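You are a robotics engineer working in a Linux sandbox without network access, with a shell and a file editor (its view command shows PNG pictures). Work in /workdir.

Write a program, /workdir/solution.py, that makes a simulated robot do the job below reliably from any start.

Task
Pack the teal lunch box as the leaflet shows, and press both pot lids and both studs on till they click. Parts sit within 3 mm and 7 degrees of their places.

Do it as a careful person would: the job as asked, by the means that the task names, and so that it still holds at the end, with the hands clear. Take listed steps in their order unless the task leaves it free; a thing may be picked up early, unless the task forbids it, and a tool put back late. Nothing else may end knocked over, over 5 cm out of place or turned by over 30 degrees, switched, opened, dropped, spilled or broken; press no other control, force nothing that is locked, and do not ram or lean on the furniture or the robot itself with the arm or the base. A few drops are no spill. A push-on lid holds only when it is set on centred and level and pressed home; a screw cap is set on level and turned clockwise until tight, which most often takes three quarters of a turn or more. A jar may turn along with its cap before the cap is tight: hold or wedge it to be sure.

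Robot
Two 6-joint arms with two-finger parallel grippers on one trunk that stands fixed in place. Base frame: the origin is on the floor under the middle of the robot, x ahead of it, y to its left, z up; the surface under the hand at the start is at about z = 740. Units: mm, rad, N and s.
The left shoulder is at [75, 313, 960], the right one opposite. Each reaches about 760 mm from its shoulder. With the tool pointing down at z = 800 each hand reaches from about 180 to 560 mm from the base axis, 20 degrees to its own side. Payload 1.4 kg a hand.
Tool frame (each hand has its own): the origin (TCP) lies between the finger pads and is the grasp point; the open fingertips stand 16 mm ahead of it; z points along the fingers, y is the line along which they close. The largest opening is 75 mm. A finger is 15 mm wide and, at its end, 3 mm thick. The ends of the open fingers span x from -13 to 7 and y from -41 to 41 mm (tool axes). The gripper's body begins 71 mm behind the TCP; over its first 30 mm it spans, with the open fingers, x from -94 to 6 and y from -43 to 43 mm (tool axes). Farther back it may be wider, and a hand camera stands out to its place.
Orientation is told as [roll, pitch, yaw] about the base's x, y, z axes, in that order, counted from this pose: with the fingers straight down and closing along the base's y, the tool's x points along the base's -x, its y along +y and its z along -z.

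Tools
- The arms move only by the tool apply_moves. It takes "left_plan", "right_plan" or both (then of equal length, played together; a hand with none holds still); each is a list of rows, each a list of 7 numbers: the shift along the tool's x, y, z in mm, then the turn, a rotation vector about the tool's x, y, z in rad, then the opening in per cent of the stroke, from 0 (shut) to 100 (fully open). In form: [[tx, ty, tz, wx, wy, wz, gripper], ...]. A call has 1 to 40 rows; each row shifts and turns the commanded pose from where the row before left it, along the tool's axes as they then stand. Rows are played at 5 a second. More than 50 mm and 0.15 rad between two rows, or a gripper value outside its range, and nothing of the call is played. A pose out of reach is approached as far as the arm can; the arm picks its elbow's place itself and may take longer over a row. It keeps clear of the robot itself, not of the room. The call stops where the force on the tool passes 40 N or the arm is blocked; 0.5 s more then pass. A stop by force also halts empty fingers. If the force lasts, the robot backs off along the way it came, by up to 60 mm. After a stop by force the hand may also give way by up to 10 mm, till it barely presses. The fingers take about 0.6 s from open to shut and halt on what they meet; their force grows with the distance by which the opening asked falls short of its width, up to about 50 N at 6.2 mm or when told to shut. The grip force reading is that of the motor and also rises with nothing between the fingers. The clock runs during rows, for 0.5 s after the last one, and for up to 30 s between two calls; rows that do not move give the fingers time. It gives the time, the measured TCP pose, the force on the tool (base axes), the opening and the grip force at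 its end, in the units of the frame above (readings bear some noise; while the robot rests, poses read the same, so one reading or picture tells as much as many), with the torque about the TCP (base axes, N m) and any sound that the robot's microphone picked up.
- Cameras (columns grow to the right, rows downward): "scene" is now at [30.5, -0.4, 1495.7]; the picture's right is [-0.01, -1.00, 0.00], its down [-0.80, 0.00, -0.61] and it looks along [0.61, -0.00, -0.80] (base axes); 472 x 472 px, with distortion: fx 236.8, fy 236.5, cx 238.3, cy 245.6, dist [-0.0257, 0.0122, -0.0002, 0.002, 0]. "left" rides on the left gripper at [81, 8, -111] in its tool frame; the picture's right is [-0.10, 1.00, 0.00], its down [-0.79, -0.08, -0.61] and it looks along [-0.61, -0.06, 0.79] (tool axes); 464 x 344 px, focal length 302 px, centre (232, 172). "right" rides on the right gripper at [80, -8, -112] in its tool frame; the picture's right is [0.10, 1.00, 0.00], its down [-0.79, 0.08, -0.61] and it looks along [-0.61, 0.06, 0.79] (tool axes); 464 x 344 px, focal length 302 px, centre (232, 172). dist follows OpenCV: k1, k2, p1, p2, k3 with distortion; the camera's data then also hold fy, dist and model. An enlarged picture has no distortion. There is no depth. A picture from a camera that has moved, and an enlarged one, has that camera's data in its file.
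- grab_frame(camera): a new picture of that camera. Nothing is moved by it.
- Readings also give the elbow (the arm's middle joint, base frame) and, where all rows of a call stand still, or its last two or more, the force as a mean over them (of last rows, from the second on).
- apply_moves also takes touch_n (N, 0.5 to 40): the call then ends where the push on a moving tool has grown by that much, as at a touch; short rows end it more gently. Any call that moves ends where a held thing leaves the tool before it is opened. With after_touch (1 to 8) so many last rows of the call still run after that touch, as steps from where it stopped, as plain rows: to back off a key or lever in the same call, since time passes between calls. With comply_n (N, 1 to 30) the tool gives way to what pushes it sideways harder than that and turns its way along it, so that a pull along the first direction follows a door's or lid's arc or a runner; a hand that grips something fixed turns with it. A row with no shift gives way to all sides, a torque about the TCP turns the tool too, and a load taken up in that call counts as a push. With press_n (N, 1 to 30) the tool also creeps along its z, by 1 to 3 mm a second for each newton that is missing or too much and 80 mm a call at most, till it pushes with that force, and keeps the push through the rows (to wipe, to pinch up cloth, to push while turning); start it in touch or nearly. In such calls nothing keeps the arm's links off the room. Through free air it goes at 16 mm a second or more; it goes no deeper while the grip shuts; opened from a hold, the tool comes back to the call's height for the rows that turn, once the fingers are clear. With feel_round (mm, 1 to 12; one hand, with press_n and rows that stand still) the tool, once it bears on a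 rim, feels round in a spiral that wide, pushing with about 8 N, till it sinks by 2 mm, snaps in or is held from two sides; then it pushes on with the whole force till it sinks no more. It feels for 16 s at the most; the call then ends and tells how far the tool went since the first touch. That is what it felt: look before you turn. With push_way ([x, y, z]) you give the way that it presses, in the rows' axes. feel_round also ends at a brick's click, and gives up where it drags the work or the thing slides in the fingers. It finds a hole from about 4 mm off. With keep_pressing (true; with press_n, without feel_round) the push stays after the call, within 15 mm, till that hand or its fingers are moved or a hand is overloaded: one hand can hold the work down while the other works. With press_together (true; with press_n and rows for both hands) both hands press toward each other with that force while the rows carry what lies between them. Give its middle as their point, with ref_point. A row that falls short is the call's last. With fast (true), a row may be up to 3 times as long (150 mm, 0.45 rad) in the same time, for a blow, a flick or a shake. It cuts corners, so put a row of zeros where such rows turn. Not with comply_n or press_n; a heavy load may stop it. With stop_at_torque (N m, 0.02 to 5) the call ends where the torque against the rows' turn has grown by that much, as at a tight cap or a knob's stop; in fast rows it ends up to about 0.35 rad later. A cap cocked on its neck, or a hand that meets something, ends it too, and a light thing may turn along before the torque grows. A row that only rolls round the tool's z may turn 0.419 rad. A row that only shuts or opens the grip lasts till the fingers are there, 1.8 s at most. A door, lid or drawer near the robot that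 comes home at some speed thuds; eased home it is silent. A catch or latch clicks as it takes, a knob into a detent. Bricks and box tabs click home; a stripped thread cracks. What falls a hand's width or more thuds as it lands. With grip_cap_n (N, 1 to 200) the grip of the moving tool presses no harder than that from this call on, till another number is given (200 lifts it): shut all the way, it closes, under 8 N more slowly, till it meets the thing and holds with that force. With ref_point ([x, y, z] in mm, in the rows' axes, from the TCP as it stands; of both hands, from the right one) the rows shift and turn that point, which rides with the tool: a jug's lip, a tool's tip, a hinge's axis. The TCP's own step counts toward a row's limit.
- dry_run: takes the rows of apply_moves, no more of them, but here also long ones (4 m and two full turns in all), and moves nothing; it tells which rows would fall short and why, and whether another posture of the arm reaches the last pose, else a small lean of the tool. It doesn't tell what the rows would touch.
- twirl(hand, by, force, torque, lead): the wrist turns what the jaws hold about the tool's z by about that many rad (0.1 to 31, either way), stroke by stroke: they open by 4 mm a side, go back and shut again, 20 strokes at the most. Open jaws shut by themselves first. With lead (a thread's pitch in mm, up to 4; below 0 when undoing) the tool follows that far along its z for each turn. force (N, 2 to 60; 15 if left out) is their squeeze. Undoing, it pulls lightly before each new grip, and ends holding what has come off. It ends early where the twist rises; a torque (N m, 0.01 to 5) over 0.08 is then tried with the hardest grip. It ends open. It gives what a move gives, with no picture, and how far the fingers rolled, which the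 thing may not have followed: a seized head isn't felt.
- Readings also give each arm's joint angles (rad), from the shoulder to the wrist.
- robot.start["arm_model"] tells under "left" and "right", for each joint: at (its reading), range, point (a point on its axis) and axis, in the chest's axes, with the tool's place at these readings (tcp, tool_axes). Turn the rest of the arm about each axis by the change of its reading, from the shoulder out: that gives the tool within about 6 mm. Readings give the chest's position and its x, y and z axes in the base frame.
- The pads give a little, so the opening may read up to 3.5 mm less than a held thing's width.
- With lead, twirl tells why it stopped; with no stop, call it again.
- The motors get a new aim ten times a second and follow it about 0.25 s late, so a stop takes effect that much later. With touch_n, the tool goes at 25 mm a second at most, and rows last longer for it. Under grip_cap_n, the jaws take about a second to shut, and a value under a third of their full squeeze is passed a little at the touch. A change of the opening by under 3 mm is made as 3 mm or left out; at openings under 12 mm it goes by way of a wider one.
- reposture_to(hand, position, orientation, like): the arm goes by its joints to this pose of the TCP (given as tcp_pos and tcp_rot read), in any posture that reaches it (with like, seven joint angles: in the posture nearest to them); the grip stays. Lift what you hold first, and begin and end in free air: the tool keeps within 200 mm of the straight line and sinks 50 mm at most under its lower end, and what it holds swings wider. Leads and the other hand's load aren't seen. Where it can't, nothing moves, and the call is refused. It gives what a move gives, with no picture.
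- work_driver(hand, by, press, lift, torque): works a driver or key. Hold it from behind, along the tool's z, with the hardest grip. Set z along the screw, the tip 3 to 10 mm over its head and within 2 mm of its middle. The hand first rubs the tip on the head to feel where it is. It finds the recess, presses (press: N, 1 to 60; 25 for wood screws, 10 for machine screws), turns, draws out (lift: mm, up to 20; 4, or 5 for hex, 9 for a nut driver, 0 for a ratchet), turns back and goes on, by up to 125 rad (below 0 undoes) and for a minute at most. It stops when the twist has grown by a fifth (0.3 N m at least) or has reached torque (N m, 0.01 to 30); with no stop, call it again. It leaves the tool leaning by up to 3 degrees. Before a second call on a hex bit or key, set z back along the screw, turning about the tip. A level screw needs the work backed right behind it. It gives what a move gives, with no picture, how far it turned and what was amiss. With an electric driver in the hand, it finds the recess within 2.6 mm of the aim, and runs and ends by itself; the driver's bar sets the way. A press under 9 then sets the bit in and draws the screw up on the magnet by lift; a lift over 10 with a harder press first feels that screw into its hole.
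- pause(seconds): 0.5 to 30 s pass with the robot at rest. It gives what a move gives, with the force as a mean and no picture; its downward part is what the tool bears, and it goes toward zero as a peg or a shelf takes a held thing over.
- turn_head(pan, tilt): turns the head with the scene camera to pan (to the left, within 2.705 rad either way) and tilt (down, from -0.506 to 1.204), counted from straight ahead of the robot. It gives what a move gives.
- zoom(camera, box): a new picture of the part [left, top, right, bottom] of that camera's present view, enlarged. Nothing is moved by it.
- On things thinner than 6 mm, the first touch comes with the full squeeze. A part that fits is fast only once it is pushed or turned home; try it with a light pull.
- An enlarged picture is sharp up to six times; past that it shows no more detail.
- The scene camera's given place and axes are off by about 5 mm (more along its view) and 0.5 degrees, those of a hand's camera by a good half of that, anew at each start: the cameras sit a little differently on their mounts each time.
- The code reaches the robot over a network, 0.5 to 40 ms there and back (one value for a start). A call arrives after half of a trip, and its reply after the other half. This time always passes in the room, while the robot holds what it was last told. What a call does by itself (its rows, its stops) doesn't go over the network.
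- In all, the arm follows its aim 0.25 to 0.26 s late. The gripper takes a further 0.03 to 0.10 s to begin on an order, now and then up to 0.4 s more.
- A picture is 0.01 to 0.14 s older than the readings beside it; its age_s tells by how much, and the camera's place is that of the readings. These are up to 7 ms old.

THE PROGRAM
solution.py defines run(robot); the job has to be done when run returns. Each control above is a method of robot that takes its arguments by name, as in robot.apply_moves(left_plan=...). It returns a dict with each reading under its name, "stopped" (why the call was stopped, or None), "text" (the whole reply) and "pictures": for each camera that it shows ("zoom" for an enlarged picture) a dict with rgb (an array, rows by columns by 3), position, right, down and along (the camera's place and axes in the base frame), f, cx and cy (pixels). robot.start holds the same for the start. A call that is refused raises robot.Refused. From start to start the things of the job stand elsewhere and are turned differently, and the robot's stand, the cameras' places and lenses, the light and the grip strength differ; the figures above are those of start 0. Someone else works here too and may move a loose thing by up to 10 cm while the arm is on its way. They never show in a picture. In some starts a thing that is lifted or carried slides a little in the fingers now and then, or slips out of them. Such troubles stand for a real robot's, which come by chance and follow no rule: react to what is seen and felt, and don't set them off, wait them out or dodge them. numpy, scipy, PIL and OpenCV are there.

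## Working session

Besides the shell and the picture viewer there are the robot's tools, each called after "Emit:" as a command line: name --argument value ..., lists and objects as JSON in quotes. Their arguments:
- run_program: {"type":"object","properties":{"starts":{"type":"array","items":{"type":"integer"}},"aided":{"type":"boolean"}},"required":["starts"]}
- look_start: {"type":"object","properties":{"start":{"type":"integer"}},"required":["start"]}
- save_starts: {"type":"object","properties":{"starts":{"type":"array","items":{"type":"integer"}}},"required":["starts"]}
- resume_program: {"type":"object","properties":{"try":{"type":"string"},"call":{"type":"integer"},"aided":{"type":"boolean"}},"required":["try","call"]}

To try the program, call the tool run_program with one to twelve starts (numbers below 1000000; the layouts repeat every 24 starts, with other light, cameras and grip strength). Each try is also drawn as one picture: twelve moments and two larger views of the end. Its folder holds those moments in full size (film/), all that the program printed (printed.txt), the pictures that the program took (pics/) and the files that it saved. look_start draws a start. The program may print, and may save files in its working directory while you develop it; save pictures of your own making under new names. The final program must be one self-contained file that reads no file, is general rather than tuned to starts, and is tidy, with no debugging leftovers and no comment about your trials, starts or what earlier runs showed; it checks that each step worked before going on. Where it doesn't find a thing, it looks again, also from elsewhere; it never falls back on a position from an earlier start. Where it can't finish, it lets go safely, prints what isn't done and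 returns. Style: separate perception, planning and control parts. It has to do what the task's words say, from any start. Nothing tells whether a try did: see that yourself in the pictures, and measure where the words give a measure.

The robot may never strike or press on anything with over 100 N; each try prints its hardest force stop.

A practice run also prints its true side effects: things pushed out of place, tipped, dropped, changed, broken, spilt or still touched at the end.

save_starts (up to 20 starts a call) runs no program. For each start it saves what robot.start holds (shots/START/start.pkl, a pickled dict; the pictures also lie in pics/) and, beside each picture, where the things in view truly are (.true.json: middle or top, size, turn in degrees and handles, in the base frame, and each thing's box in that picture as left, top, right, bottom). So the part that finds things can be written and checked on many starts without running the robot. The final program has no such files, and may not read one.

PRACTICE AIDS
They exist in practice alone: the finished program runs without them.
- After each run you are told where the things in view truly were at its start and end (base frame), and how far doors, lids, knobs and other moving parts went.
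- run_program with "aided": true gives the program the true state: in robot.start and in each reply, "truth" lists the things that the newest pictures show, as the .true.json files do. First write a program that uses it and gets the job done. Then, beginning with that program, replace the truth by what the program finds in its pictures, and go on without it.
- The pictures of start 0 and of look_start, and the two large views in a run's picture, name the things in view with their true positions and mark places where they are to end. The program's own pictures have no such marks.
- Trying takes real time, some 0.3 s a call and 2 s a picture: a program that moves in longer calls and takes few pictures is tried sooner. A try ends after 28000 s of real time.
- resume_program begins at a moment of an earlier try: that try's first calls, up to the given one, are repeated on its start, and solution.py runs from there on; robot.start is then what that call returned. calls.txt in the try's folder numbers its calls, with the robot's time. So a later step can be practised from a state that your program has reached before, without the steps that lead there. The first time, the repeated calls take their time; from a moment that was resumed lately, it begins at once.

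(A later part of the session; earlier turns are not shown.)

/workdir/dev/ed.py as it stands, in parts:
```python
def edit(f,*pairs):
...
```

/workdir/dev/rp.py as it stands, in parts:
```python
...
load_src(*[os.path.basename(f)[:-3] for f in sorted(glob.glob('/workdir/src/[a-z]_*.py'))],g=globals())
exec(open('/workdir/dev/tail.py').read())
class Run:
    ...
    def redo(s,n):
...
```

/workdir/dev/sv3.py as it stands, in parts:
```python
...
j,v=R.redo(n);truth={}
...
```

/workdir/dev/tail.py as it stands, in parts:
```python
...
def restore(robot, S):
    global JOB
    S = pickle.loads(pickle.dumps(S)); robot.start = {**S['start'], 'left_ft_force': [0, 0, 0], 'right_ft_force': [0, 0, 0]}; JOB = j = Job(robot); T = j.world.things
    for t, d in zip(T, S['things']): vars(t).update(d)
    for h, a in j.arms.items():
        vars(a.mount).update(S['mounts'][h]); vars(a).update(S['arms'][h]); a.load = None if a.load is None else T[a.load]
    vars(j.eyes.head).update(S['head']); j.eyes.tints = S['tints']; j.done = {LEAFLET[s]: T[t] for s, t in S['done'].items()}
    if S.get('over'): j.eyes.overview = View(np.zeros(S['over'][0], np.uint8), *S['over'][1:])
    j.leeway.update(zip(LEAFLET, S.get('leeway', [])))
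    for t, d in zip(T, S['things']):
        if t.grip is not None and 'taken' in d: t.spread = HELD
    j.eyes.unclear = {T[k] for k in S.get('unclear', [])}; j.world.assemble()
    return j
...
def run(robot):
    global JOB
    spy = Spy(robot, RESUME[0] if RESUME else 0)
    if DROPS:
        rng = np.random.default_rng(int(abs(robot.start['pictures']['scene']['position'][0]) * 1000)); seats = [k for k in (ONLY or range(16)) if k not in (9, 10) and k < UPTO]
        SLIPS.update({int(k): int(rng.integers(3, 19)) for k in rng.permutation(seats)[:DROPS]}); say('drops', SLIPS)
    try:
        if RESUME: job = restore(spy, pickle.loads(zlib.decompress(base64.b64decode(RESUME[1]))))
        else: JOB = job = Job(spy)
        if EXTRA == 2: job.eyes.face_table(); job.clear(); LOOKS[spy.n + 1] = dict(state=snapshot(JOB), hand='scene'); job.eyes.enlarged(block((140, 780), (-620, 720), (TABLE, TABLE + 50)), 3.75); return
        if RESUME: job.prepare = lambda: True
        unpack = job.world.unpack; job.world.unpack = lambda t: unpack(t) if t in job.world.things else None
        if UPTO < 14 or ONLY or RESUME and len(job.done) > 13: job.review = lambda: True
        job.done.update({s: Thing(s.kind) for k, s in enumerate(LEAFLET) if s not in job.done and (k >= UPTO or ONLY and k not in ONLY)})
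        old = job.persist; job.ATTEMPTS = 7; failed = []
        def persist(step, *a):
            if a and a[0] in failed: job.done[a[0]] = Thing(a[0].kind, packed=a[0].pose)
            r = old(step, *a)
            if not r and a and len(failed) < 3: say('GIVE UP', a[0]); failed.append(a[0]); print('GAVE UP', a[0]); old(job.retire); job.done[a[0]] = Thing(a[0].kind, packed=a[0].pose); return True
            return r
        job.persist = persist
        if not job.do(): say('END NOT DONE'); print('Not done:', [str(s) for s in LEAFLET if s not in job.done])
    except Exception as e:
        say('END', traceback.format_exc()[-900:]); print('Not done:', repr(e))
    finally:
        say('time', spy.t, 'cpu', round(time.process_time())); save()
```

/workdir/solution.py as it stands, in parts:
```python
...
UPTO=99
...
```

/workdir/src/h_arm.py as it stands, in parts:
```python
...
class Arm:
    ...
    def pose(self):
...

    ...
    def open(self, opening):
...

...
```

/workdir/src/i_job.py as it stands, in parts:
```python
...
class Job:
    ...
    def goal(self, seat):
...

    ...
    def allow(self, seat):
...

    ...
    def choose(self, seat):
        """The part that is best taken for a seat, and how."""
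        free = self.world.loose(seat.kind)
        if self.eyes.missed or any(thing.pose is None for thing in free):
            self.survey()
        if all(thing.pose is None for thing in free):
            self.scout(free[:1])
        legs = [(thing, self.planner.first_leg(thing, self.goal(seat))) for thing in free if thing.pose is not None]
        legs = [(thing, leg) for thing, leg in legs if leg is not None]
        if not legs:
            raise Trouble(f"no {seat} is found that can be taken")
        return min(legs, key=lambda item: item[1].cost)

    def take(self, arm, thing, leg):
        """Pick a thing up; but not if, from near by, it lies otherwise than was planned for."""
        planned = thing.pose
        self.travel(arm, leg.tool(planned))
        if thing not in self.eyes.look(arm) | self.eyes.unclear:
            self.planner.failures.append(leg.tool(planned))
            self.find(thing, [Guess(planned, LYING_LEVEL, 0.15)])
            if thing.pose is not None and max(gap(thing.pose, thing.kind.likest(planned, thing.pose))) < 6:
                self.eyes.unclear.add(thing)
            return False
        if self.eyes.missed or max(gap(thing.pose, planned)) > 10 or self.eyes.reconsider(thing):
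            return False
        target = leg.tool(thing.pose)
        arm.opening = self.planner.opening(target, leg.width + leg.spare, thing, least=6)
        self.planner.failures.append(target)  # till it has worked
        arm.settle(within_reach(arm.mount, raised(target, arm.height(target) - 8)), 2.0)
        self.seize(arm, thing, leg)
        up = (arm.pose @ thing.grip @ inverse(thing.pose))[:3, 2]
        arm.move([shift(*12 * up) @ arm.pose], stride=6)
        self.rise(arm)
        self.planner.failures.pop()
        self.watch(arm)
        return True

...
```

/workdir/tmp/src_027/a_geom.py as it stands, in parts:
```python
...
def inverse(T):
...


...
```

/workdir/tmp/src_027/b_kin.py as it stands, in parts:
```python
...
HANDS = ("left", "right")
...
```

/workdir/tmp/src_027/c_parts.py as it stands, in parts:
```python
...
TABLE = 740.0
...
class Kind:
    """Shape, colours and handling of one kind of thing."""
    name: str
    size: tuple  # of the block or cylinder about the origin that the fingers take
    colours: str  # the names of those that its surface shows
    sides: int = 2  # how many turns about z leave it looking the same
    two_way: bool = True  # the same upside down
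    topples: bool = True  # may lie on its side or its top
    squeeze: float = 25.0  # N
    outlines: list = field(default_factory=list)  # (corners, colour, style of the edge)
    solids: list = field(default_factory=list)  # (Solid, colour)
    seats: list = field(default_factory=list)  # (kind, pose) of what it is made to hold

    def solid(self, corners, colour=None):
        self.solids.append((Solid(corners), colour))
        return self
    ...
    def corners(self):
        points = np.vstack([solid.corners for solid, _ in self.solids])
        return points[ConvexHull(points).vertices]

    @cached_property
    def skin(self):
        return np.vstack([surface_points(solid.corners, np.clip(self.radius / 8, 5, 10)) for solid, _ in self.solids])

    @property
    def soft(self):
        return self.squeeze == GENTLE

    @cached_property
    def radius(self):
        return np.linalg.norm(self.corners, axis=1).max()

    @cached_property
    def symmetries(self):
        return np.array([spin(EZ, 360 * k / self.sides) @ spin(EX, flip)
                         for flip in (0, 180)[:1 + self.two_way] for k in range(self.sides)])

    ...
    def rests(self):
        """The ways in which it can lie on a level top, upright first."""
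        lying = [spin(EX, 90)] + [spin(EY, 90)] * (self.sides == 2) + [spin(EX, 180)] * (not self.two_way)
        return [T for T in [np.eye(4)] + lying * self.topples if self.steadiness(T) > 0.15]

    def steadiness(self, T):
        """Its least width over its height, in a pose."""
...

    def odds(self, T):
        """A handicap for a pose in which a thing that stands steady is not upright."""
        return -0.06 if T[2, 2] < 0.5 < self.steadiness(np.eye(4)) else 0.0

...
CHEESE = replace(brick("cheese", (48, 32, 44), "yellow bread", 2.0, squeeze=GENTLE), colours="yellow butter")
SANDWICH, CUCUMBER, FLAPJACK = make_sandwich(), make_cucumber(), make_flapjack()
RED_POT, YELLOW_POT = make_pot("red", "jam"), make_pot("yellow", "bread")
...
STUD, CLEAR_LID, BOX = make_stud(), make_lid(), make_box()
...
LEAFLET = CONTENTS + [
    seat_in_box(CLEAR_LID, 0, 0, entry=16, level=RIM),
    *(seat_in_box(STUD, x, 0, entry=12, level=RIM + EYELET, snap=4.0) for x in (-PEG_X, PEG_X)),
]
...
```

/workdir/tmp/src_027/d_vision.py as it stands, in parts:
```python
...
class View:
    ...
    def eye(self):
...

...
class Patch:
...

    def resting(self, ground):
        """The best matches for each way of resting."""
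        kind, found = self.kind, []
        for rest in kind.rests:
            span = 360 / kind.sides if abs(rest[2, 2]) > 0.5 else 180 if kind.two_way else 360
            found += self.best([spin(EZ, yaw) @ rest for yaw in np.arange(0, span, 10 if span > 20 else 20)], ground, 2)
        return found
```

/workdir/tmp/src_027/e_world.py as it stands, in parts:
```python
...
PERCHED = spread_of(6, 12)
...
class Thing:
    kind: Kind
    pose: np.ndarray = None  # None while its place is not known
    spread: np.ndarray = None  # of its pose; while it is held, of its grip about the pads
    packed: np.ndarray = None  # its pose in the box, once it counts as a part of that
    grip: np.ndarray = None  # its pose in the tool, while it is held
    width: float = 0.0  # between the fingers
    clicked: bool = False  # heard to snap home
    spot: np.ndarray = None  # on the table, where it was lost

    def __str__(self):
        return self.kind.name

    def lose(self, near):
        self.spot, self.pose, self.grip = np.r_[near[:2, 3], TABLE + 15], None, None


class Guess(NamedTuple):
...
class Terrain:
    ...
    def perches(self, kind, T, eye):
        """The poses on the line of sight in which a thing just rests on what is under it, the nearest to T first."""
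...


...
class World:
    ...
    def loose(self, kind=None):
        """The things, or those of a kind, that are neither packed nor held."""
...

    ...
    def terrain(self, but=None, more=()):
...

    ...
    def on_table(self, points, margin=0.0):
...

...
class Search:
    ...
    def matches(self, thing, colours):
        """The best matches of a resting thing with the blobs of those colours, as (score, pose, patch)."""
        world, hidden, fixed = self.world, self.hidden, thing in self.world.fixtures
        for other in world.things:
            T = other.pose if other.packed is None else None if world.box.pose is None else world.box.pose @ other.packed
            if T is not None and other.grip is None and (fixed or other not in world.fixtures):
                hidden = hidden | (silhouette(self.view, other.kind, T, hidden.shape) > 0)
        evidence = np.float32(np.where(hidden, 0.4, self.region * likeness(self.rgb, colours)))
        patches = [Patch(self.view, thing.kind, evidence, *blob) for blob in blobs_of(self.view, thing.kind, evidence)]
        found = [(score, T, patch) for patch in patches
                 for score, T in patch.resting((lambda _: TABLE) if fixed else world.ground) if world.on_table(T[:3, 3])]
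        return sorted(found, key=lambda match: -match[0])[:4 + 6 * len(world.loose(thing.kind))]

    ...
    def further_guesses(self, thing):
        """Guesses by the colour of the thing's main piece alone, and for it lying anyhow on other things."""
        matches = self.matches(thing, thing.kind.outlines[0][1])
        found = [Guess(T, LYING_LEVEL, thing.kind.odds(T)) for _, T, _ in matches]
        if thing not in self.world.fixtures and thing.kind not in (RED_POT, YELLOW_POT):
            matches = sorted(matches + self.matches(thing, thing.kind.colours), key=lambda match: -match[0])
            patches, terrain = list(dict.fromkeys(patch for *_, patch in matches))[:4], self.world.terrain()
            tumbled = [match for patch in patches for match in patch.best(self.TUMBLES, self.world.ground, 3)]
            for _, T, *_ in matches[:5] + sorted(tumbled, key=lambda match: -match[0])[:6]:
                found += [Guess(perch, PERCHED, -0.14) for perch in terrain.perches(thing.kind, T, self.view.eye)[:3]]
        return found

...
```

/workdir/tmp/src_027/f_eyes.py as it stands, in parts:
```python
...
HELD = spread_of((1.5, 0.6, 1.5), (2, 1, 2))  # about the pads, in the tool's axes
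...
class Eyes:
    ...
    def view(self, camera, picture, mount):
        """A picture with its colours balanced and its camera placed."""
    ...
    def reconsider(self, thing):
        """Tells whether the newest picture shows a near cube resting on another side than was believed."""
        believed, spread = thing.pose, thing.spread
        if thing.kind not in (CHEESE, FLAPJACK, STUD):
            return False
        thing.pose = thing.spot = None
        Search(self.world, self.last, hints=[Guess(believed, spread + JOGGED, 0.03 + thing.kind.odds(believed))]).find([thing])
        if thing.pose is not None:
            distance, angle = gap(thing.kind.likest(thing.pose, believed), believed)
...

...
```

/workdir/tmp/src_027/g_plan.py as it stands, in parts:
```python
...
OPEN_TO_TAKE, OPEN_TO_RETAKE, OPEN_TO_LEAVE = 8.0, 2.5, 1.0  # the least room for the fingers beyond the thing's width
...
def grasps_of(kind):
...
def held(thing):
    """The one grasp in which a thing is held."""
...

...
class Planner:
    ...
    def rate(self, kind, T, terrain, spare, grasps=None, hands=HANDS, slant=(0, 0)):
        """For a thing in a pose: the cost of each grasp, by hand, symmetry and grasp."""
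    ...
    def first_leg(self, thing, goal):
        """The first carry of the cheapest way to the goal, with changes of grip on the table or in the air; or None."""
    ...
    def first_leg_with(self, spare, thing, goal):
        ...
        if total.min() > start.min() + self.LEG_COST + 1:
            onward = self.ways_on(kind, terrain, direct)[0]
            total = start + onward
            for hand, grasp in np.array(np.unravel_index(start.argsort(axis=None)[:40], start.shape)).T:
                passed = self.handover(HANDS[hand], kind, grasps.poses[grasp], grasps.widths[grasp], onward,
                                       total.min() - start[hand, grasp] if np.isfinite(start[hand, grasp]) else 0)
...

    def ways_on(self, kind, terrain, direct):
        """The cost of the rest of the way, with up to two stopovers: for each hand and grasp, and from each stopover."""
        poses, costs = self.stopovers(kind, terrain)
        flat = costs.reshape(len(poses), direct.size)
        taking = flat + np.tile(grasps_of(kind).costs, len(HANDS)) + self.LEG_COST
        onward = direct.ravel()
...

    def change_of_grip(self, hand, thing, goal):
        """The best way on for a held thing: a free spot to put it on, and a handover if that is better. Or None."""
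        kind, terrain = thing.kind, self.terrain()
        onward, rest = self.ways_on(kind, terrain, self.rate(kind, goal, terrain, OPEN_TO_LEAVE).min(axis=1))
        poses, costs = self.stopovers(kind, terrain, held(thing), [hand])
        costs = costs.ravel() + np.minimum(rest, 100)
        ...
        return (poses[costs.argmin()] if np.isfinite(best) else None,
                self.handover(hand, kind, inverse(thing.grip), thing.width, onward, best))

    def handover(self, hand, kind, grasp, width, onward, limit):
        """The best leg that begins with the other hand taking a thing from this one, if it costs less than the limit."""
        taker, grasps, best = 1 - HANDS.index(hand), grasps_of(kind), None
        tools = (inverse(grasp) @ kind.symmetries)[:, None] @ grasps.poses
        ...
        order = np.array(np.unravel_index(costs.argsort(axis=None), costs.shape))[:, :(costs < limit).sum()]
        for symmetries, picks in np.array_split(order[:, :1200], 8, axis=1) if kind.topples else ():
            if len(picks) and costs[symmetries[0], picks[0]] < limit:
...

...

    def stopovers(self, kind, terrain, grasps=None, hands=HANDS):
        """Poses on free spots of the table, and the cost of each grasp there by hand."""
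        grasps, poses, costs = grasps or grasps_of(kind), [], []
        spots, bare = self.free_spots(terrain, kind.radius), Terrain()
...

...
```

View /workdir/tmp/a.png

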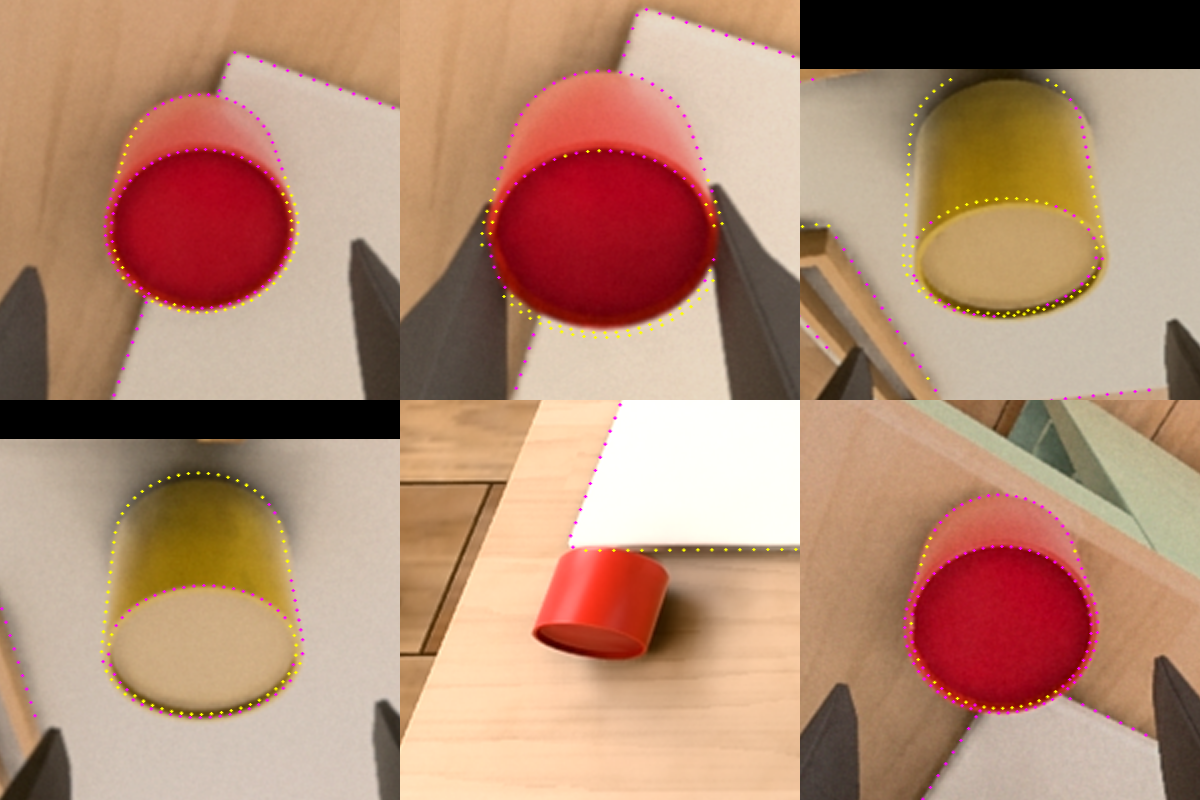

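```bash
cd /workdir; python3 - <<'E'
exec(open('dev/ed.py').read())
edit('src/c_parts.py',
("    topples: bool = True  # may lie on its side or its top","    topples: bool = True  # may lie on its side or its top even before it is handled"),
("for T in [np.eye(4)] + lying * self.topples if","for T in [np.eye(4)] + lying if"),
("        return -0.06 if T[2, 2] < 0.5 < self.steadiness(np.eye(4)) else 0.0","        return (-0.06 if self.topples else -0.15) * (T[2, 2] < 0.5 < self.steadiness(np.eye(4)) + 1 - self.topples)"),
)
edit('src/c_parts.py',
("        return (-0.06 if self.topples else -0.15) * (T[2, 2] < 0.5 < self.steadiness(np.eye(4)) + 1 - self.topples)",
"""        if T[2, 2] > 0.5:
            return 0.0
        return -0.06 * (self.steadiness(np.eye(4)) > 0.5) if self.topples else -0.15"""))
edit('src/d_vision.py',("    def resting(self, ground):","    def resting(self, rests, ground):"),("for each way of resting.","for each of those ways of resting."),("        for rest in kind.rests:\n            span","        for rest in rests:\n            span"))
edit('src/e_world.py',
("    clicked: bool = False  # heard to snap home\n","    handled: bool = False\n    clicked: bool = False  # heard to snap home\n"),
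("    def lose(self, near):","""    @property
    def rests(self):
        return self.kind.rests if self.kind.topples or self.handled else self.kind.rests[:1]

    def lose(self, near):"""),
("""        found = [(score, T, patch) for patch in patches
                 for score, T in patch.resting((lambda _: TABLE) if fixed else world.ground) if world.on_table(T[:3, 3])]""",
"""        ground = (lambda _: TABLE) if fixed else world.ground
        found = [(score, T, patch) for patch in patches
                 for score, T in patch.resting(thing.rests, ground) if world.on_table(T[:3, 3])]"""),
("        if thing not in self.world.fixtures and thing.kind not in (RED_POT, YELLOW_POT):","        if thing.kind.topples or thing.handled:"),
("Guess(perch, PERCHED, -0.14) for perch in terrain.perches(thing.kind, T, self.view.eye)[:3]]","Guess(perch, PERCHED, min(thing.kind.odds(T), -0.1) - 0.04)\n                          for perch in terrain.perches(thing.kind, T, self.view.eye)[:3]]"))
edit('src/g_plan.py',
("            onward = self.ways_on(kind, terrain, direct)[0]","            onward = self.ways_on(thing, terrain, direct)[0]"),
("self.handover(HANDS[hand], kind, grasps","self.handover(HANDS[hand], thing, grasps"),
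("    def ways_on(self, kind, terrain, direct):","    def ways_on(self, thing, terrain, direct):"),
("        poses, costs = self.stopovers(kind, terrain)\n","        poses, costs = self.stopovers(thing, terrain)\n"),
("np.tile(grasps_of(kind).costs, len(HANDS))","np.tile(grasps_of(thing.kind).costs, len(HANDS))"),
("""        kind, terrain = thing.kind, self.terrain()
        onward, rest = self.ways_on(kind, terrain, self.rate(kind, goal, terrain, OPEN_TO_LEAVE).min(axis=1))
        poses, costs = self.stopovers(kind, terrain, held(thing), [hand])""","""        terrain = self.terrain()
        onward, rest = self.ways_on(thing, terrain, self.rate(thing.kind, goal, terrain, OPEN_TO_LEAVE).min(axis=1))
        poses, costs = self.stopovers(thing, terrain, held(thing), [hand])"""),
("self.handover(hand, kind, inverse(thing.grip)","self.handover(hand, thing, inverse(thing.grip)"),
("    def handover(self, hand, kind, grasp, width, onward, limit):","    def handover(self, hand, thing, grasp, width, onward, limit):"),
("        taker, grasps, best = 1 - HANDS.index(hand), grasps_of(kind), None","        taker, kind, grasps, best = 1 - HANDS.index(hand), thing.kind, grasps_of(thing.kind), None"),
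("axis=1) if kind.topples else ():","axis=1) if kind.topples or thing.pose[2, 2] < 0.5 else ():"),
("    def stopovers(self, kind, terrain, grasps=None, hands=HANDS):","    def stopovers(self, thing, terrain, grasps=None, hands=HANDS):"),
("        grasps, poses, costs = grasps or grasps_of(kind), [], []","        kind, grasps, poses, costs = thing.kind, grasps or grasps_of(thing.kind), [], []"),
("        for rest in kind.rests:\n            tools","        for rest in kind.rests if kind.topples or thing.pose[2, 2] < 0.5 else kind.rests[:1]:\n            tools"))
edit('src/i_job.py',("        self.planner.failures.append(target)  # till it has worked\n","        self.planner.failures.append(target)  # till it has worked\n        thing.handled = True\n"))
edit('dev/tail.py',("        if t.grip is not None and 'taken' in d: t.spread = HELD\n","        if 'handled' not in d: t.handled = t.spot is not None\n"),("if k not in (9, 10) and k < UPTO","if k < UPTO"))
E
grep -n "thing.pose\[2, 2\] < 0.5" src/g_plan.py | cut -c1-140; python3 build.py; cd dev; export OMP_NUM_THREADS=1; python3 sv3.py 027_start15:383 RED_POT .4 | cut -c1-130 | head -20; python3 - <<'E'
from rp import *
R=Run('027_start15');j,v=R.redo(383);t=j.world.loose(RED_POT)[0];print(t.pose)
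t0=time.process_time();leg=j.planner.first_leg(t,j.goal(LEAFLET[9]));print(leg.hand,leg.width,leg.cost,leg.direct,leg.skew,leg.swing,np.degrees(np.arccos(-(t.pose @ leg.grasp)[2, 2])),time.process_time()-t0)
E
```

```text
252:        for symmetries, picks in np.array_split(order[:, :1200], 8, axis=1) if kind.topples or thing.pose[2, 2] < 0.5 else ():
276:        for rest in kind.rests if kind.topples or thing.pose[2, 2] < 0.5 else kind.rests[:1]:
2595 lines
0 ['LYING_LEVEL'] guess  ERR[-2.4 -0.2  0.1] tilt 0/90 ->  ERR[-2.3 -0.3  0.2] tilt 0/90 z0.00 q 0.89 n 119
0 ['LYING_LEVEL'] guess  ERR[-3.7 -0.6  0.1] tilt 0/90 ->  ERR[-3.  -0.2  0.2] tilt 0/90 z-0.00 q 0.75 n 84
0 ['LYING_LEVEL'] guess  ERR[ 373.1 -841.9    0.1] tilt 0/90 ->  ERR[ 374.6 -843.4    0.1] tilt 0/90 z0.00 q 0.43 n 61
4 [] guess  ERR[-2.4 -0.2  0.1] tilt 0/90 ->  ERR[-2.3 -0.3  0.2] tilt 0/90 z0.00 q 0.89 n 119
4 [] guess  ERR[-3.7 -0.6  0.1] tilt 0/90 ->  ERR[-3.  -0.2  0.2] tilt 0/90 z-0.00 q 0.75 n 84
4 [] guess  ERR[-2.9  4.7 -4.9] tilt 0/90 ->  ERR[-3.5 -3.2  2.5] tilt 30/90 z0.86 q 0.46 n 130
4 [] guess  ERR[ 373.1 -841.9    0.1] tilt 0/90 ->  ERR[ 374.7 -843.4    0.1] tilt 0/90 z0.00 q 0.43 n 61
4 [] guess  ERR[ 373.1 -841.9    0.1] tilt 0/90 ->  ERR[ 372.5 -843.6    1.5] tilt 6/90 z0.11 q 0.49 n 66
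4 [] guess  ERR[ 371.4 -842.8    0.1] tilt 0/90 ->  ERR[ 373.4 -844.2    0.1] tilt 0/90 z0.00 q 0.42 n 64
4 [] guess  ERR[ 371.4 -842.8    0.1] tilt 0/90 ->  ERR[ 372.6 -843.5    1.4] tilt 7/90 z0.11 q 0.51 n 66
4 [] guess  ERR[ 373.1 -841.9    0.1] tilt 0/90 ->  ERR[ 377.1 -839.6    0.2] tilt 0/90 z0.00 q 0.42 n 100
4 [] guess  ERR[ 373.1 -841.9    0.1] tilt 0/90 ->  ERR[ 376.1 -841.     1.6] tilt 9/90 z0.15 q 0.44 n 101
4 [] guess  ERR[-2.4 -0.2  0.1] tilt 0/90 ->  ERR[-2.3 -0.3  0.2] tilt 0/90 z0.00 q 0.89 n 119
4 [] guess  ERR[-3.7 -0.6  0.1] tilt 0/90 ->  ERR[-3.  -0.2  0.2] tilt 0/90 z-0.00 q 0.75 n 84
4 [] guess  ERR[-2.9  4.7 -4.9] tilt 0/90 ->  ERR[-3.5 -3.2  2.5] tilt 30/90 z0.86 q 0.46 n 130
4 [] guess  ERR[ 373.1 -841.9    0.1] tilt 0/90 ->  ERR[ 374.7 -843.4    0.1] tilt 0/90 z0.00 q 0.43 n 61
4 [] guess  ERR[ 373.1 -841.9    0.1] tilt 0/90 ->  ERR[ 372.5 -843.6    1.5] tilt 6/90 z0.11 q 0.49 n 66
4 [] guess  ERR[ 371.4 -842.8    0.1] tilt 0/90 ->  ERR[ 373.4 -844.2    0.1] tilt 0/90 z0.00 q 0.42 n 64
4 [] guess  ERR[ 371.4 -842.8    0.1] tilt 0/90 ->  ERR[ 372.6 -843.5    1.4] tilt 7/90 z0.11 q 0.51 n 66
4 [] guess  ERR[ 373.1 -841.9    0.1] tilt 0/90 ->  ERR[ 377.1 -839.6    0.2] tilt 0/90 z0.00 q 0.42 n 100
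[[ -0.    0.   -1.  324.5]
 [ -1.   -0.    0.  486.6]
 [ -0.    1.    0.  766.1]
 [  0.    0.    0.    1. ]]
left 52 5.634059766780118 False 0 0 0.1767366970795494 0.8069599270000003
```

```bash
cd /workdir; python3 - <<'E'
exec(open('dev/ed.py').read())
edit('src/g_plan.py',("if kind.topples or thing.pose[2, 2] < 0.5 else ():","if thing.may_tip else ():"),("kind.rests if kind.topples or thing.pose[2, 2] < 0.5 else","kind.rests if thing.may_tip else"))
edit('src/e_world.py',("    def lose(self, near):","""    @property
    def may_tip(self):
        \"\"\"Whether it may be carried or put down otherwise than upright.\"\"\"
        return self.kind.topples or self.pose[2, 2] < 0.5

    def lose(self, near):"""))
edit('src/f_eyes.py',("        if thing.kind not in (CHEESE, FLAPJACK, STUD):","        if thing.kind not in (CHEESE, FLAPJACK, STUD) and (thing.kind.topples or believed[2, 2] > 0.5):"),
("shows a near cube resting on another side than was believed.","shows a thing resting on another side, where that is easily mistaken."))
edit('src/i_job.py',("        if not legs:\n","        if not legs:\n            self.allow(seat)\n"))
E
python3 build.py upto=10 resume=027_start15:382; grep -n "^382\|^383\|^381" runs/027_start15/calls.txt | cut -c1-120
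```

```text
2601 lines
381:381 455.2 s zoom
382:382 455.2 s zoom
383:383 458.7 s zoom
```

Emit:
resume_program --try "runs/027_start15" --call 382 --aided true

```text
start 15: the program ran to its end; ended at 635 s after 115 calls; force stops 0; side effects: none; picture: runs/028_start15/film.png
truly, at the start (base frame, mm): teal lunch box middle [465.0, 62.0, 765.0], turned -90.0 degrees; ice pack middle [568.0, 437.0, 775.0], turned -90.0 degrees; divider middle [496.0, 265.0, 775.0], turned -90.0 degrees; divider middle [531.0, 265.0, 775.0], turned -90.0 degrees; divider middle [566.0, 265.0, 775.0], turned -90.0 degrees; ham sandwich middle [263.0, 167.0, 763.0], turned 19.0 degrees; ham sandwich middle [620.0, 305.0, 769.0], turned 167.0 degrees; cheese block middle [370.0, 395.0, 772.0], turned 34.0 degrees; flapjack middle [408.0, 257.0, 771.0], turned -90.0 degrees; cucumber chunk middle [460.0, 496.0, 772.0], turned 170.0 degrees; red pot middle [367.0, 495.0, 771.0], turned -154.0 degrees; yellow pot middle [492.0, 343.0, 771.0], turned -90.0 degrees; clear lunch box lid middle [518.0, -249.0, 778.0], turned -87.0 degrees; red pot lid middle [397.0, -141.0, 756.0], turned -87.0 degrees; yellow pot lid middle [402.0, -221.0, 756.0], turned -87.0 degrees; press stud middle [453.0, -446.0, 750.0], turned 14.0 degrees
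truly, at the end (base frame, mm): teal lunch box middle [466.0, 64.0, 765.0], turned -90.0 degrees; ice pack middle [465.0, 96.0, 769.0], turned 180.0 degrees; divider middle [466.0, 139.0, 769.0], turned -90.0 degrees; divider middle [490.0, 54.0, 769.0], turned -90.0 degrees; divider middle [443.0, 55.0, 769.0], turned -90.0 degrees; ham sandwich middle [504.0, 137.0, 767.0], turned -1.0 degrees; ham sandwich middle [429.0, 139.0, 767.0], turned 180.0 degrees; cheese block middle [416.0, 54.0, 766.0], turned -90.0 degrees; flapjack middle [514.0, 55.0, 765.0], turned -90.0 degrees; cucumber chunk middle [466.0, 55.0, 766.0], turned -130.0 degrees; red pot middle [432.0, -10.0, 765.0], turned 164.0 degrees; yellow pot middle [492.0, 343.0, 771.0], turned -90.0 degrees; clear lunch box lid middle [518.0, -249.0, 778.0], turned -87.0 degrees; red pot lid middle [397.0, -141.0, 756.0], turned -87.0 degrees; yellow pot lid middle [402.0, -221.0, 756.0], turned -87.0 degrees; press stud middle [453.0, -446.0, 750.0], turned 14.0 degrees
GAVE UP red pot
```

```bash
cd /workdir; ls runs | tail -8; dev/sum.sh 028_start15 | sed 's/{search[^}]*}//g; s/{SCOUT[^}]*}//g' | cut -c1-3000
```

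```text
026_start57
026_start58
026_start59
027_start12
027_start13
027_start14
027_start15
028_start15
#### 028_start15
9 red pot @382:  l w52 L0 VIA  ## 9 red pot @392: l w52 L3 VIA  ## 9 red pot @412: r w52 L37   OFF(-0.7,-6.3,z8.4,a5.0) ## 9 red pot @439: r w52 L5  OFF(-0.1,-7.5,z8.8,a5.0) ## 9 red pot @465: l w52 L4 ## 9 red pot @467: r w52 L13  OFF(-0.3,-5.9,z8.2,a4.8) ## 9 red pot @494: l w52 L4 {GIVE UP red pot} {time 634.7 cpu 42}
```

```bash
cd /workdir; wc src/*
```

```text
    14     42    373 src/_head.py
   141    621   4923 src/a_geom.py
    65    513   3681 src/b_kin.py
   271   1623  12962 src/c_parts.py
   350   2534  19343 src/d_vision.py
   482   3080  25348 src/e_world.py
   165   1117   9672 src/f_eyes.py
   395   2880  23038 src/g_plan.py
   149    868   7516 src/h_arm.py
   354   1708  16459 src/i_job.py
  2386  14986 123315 total
```

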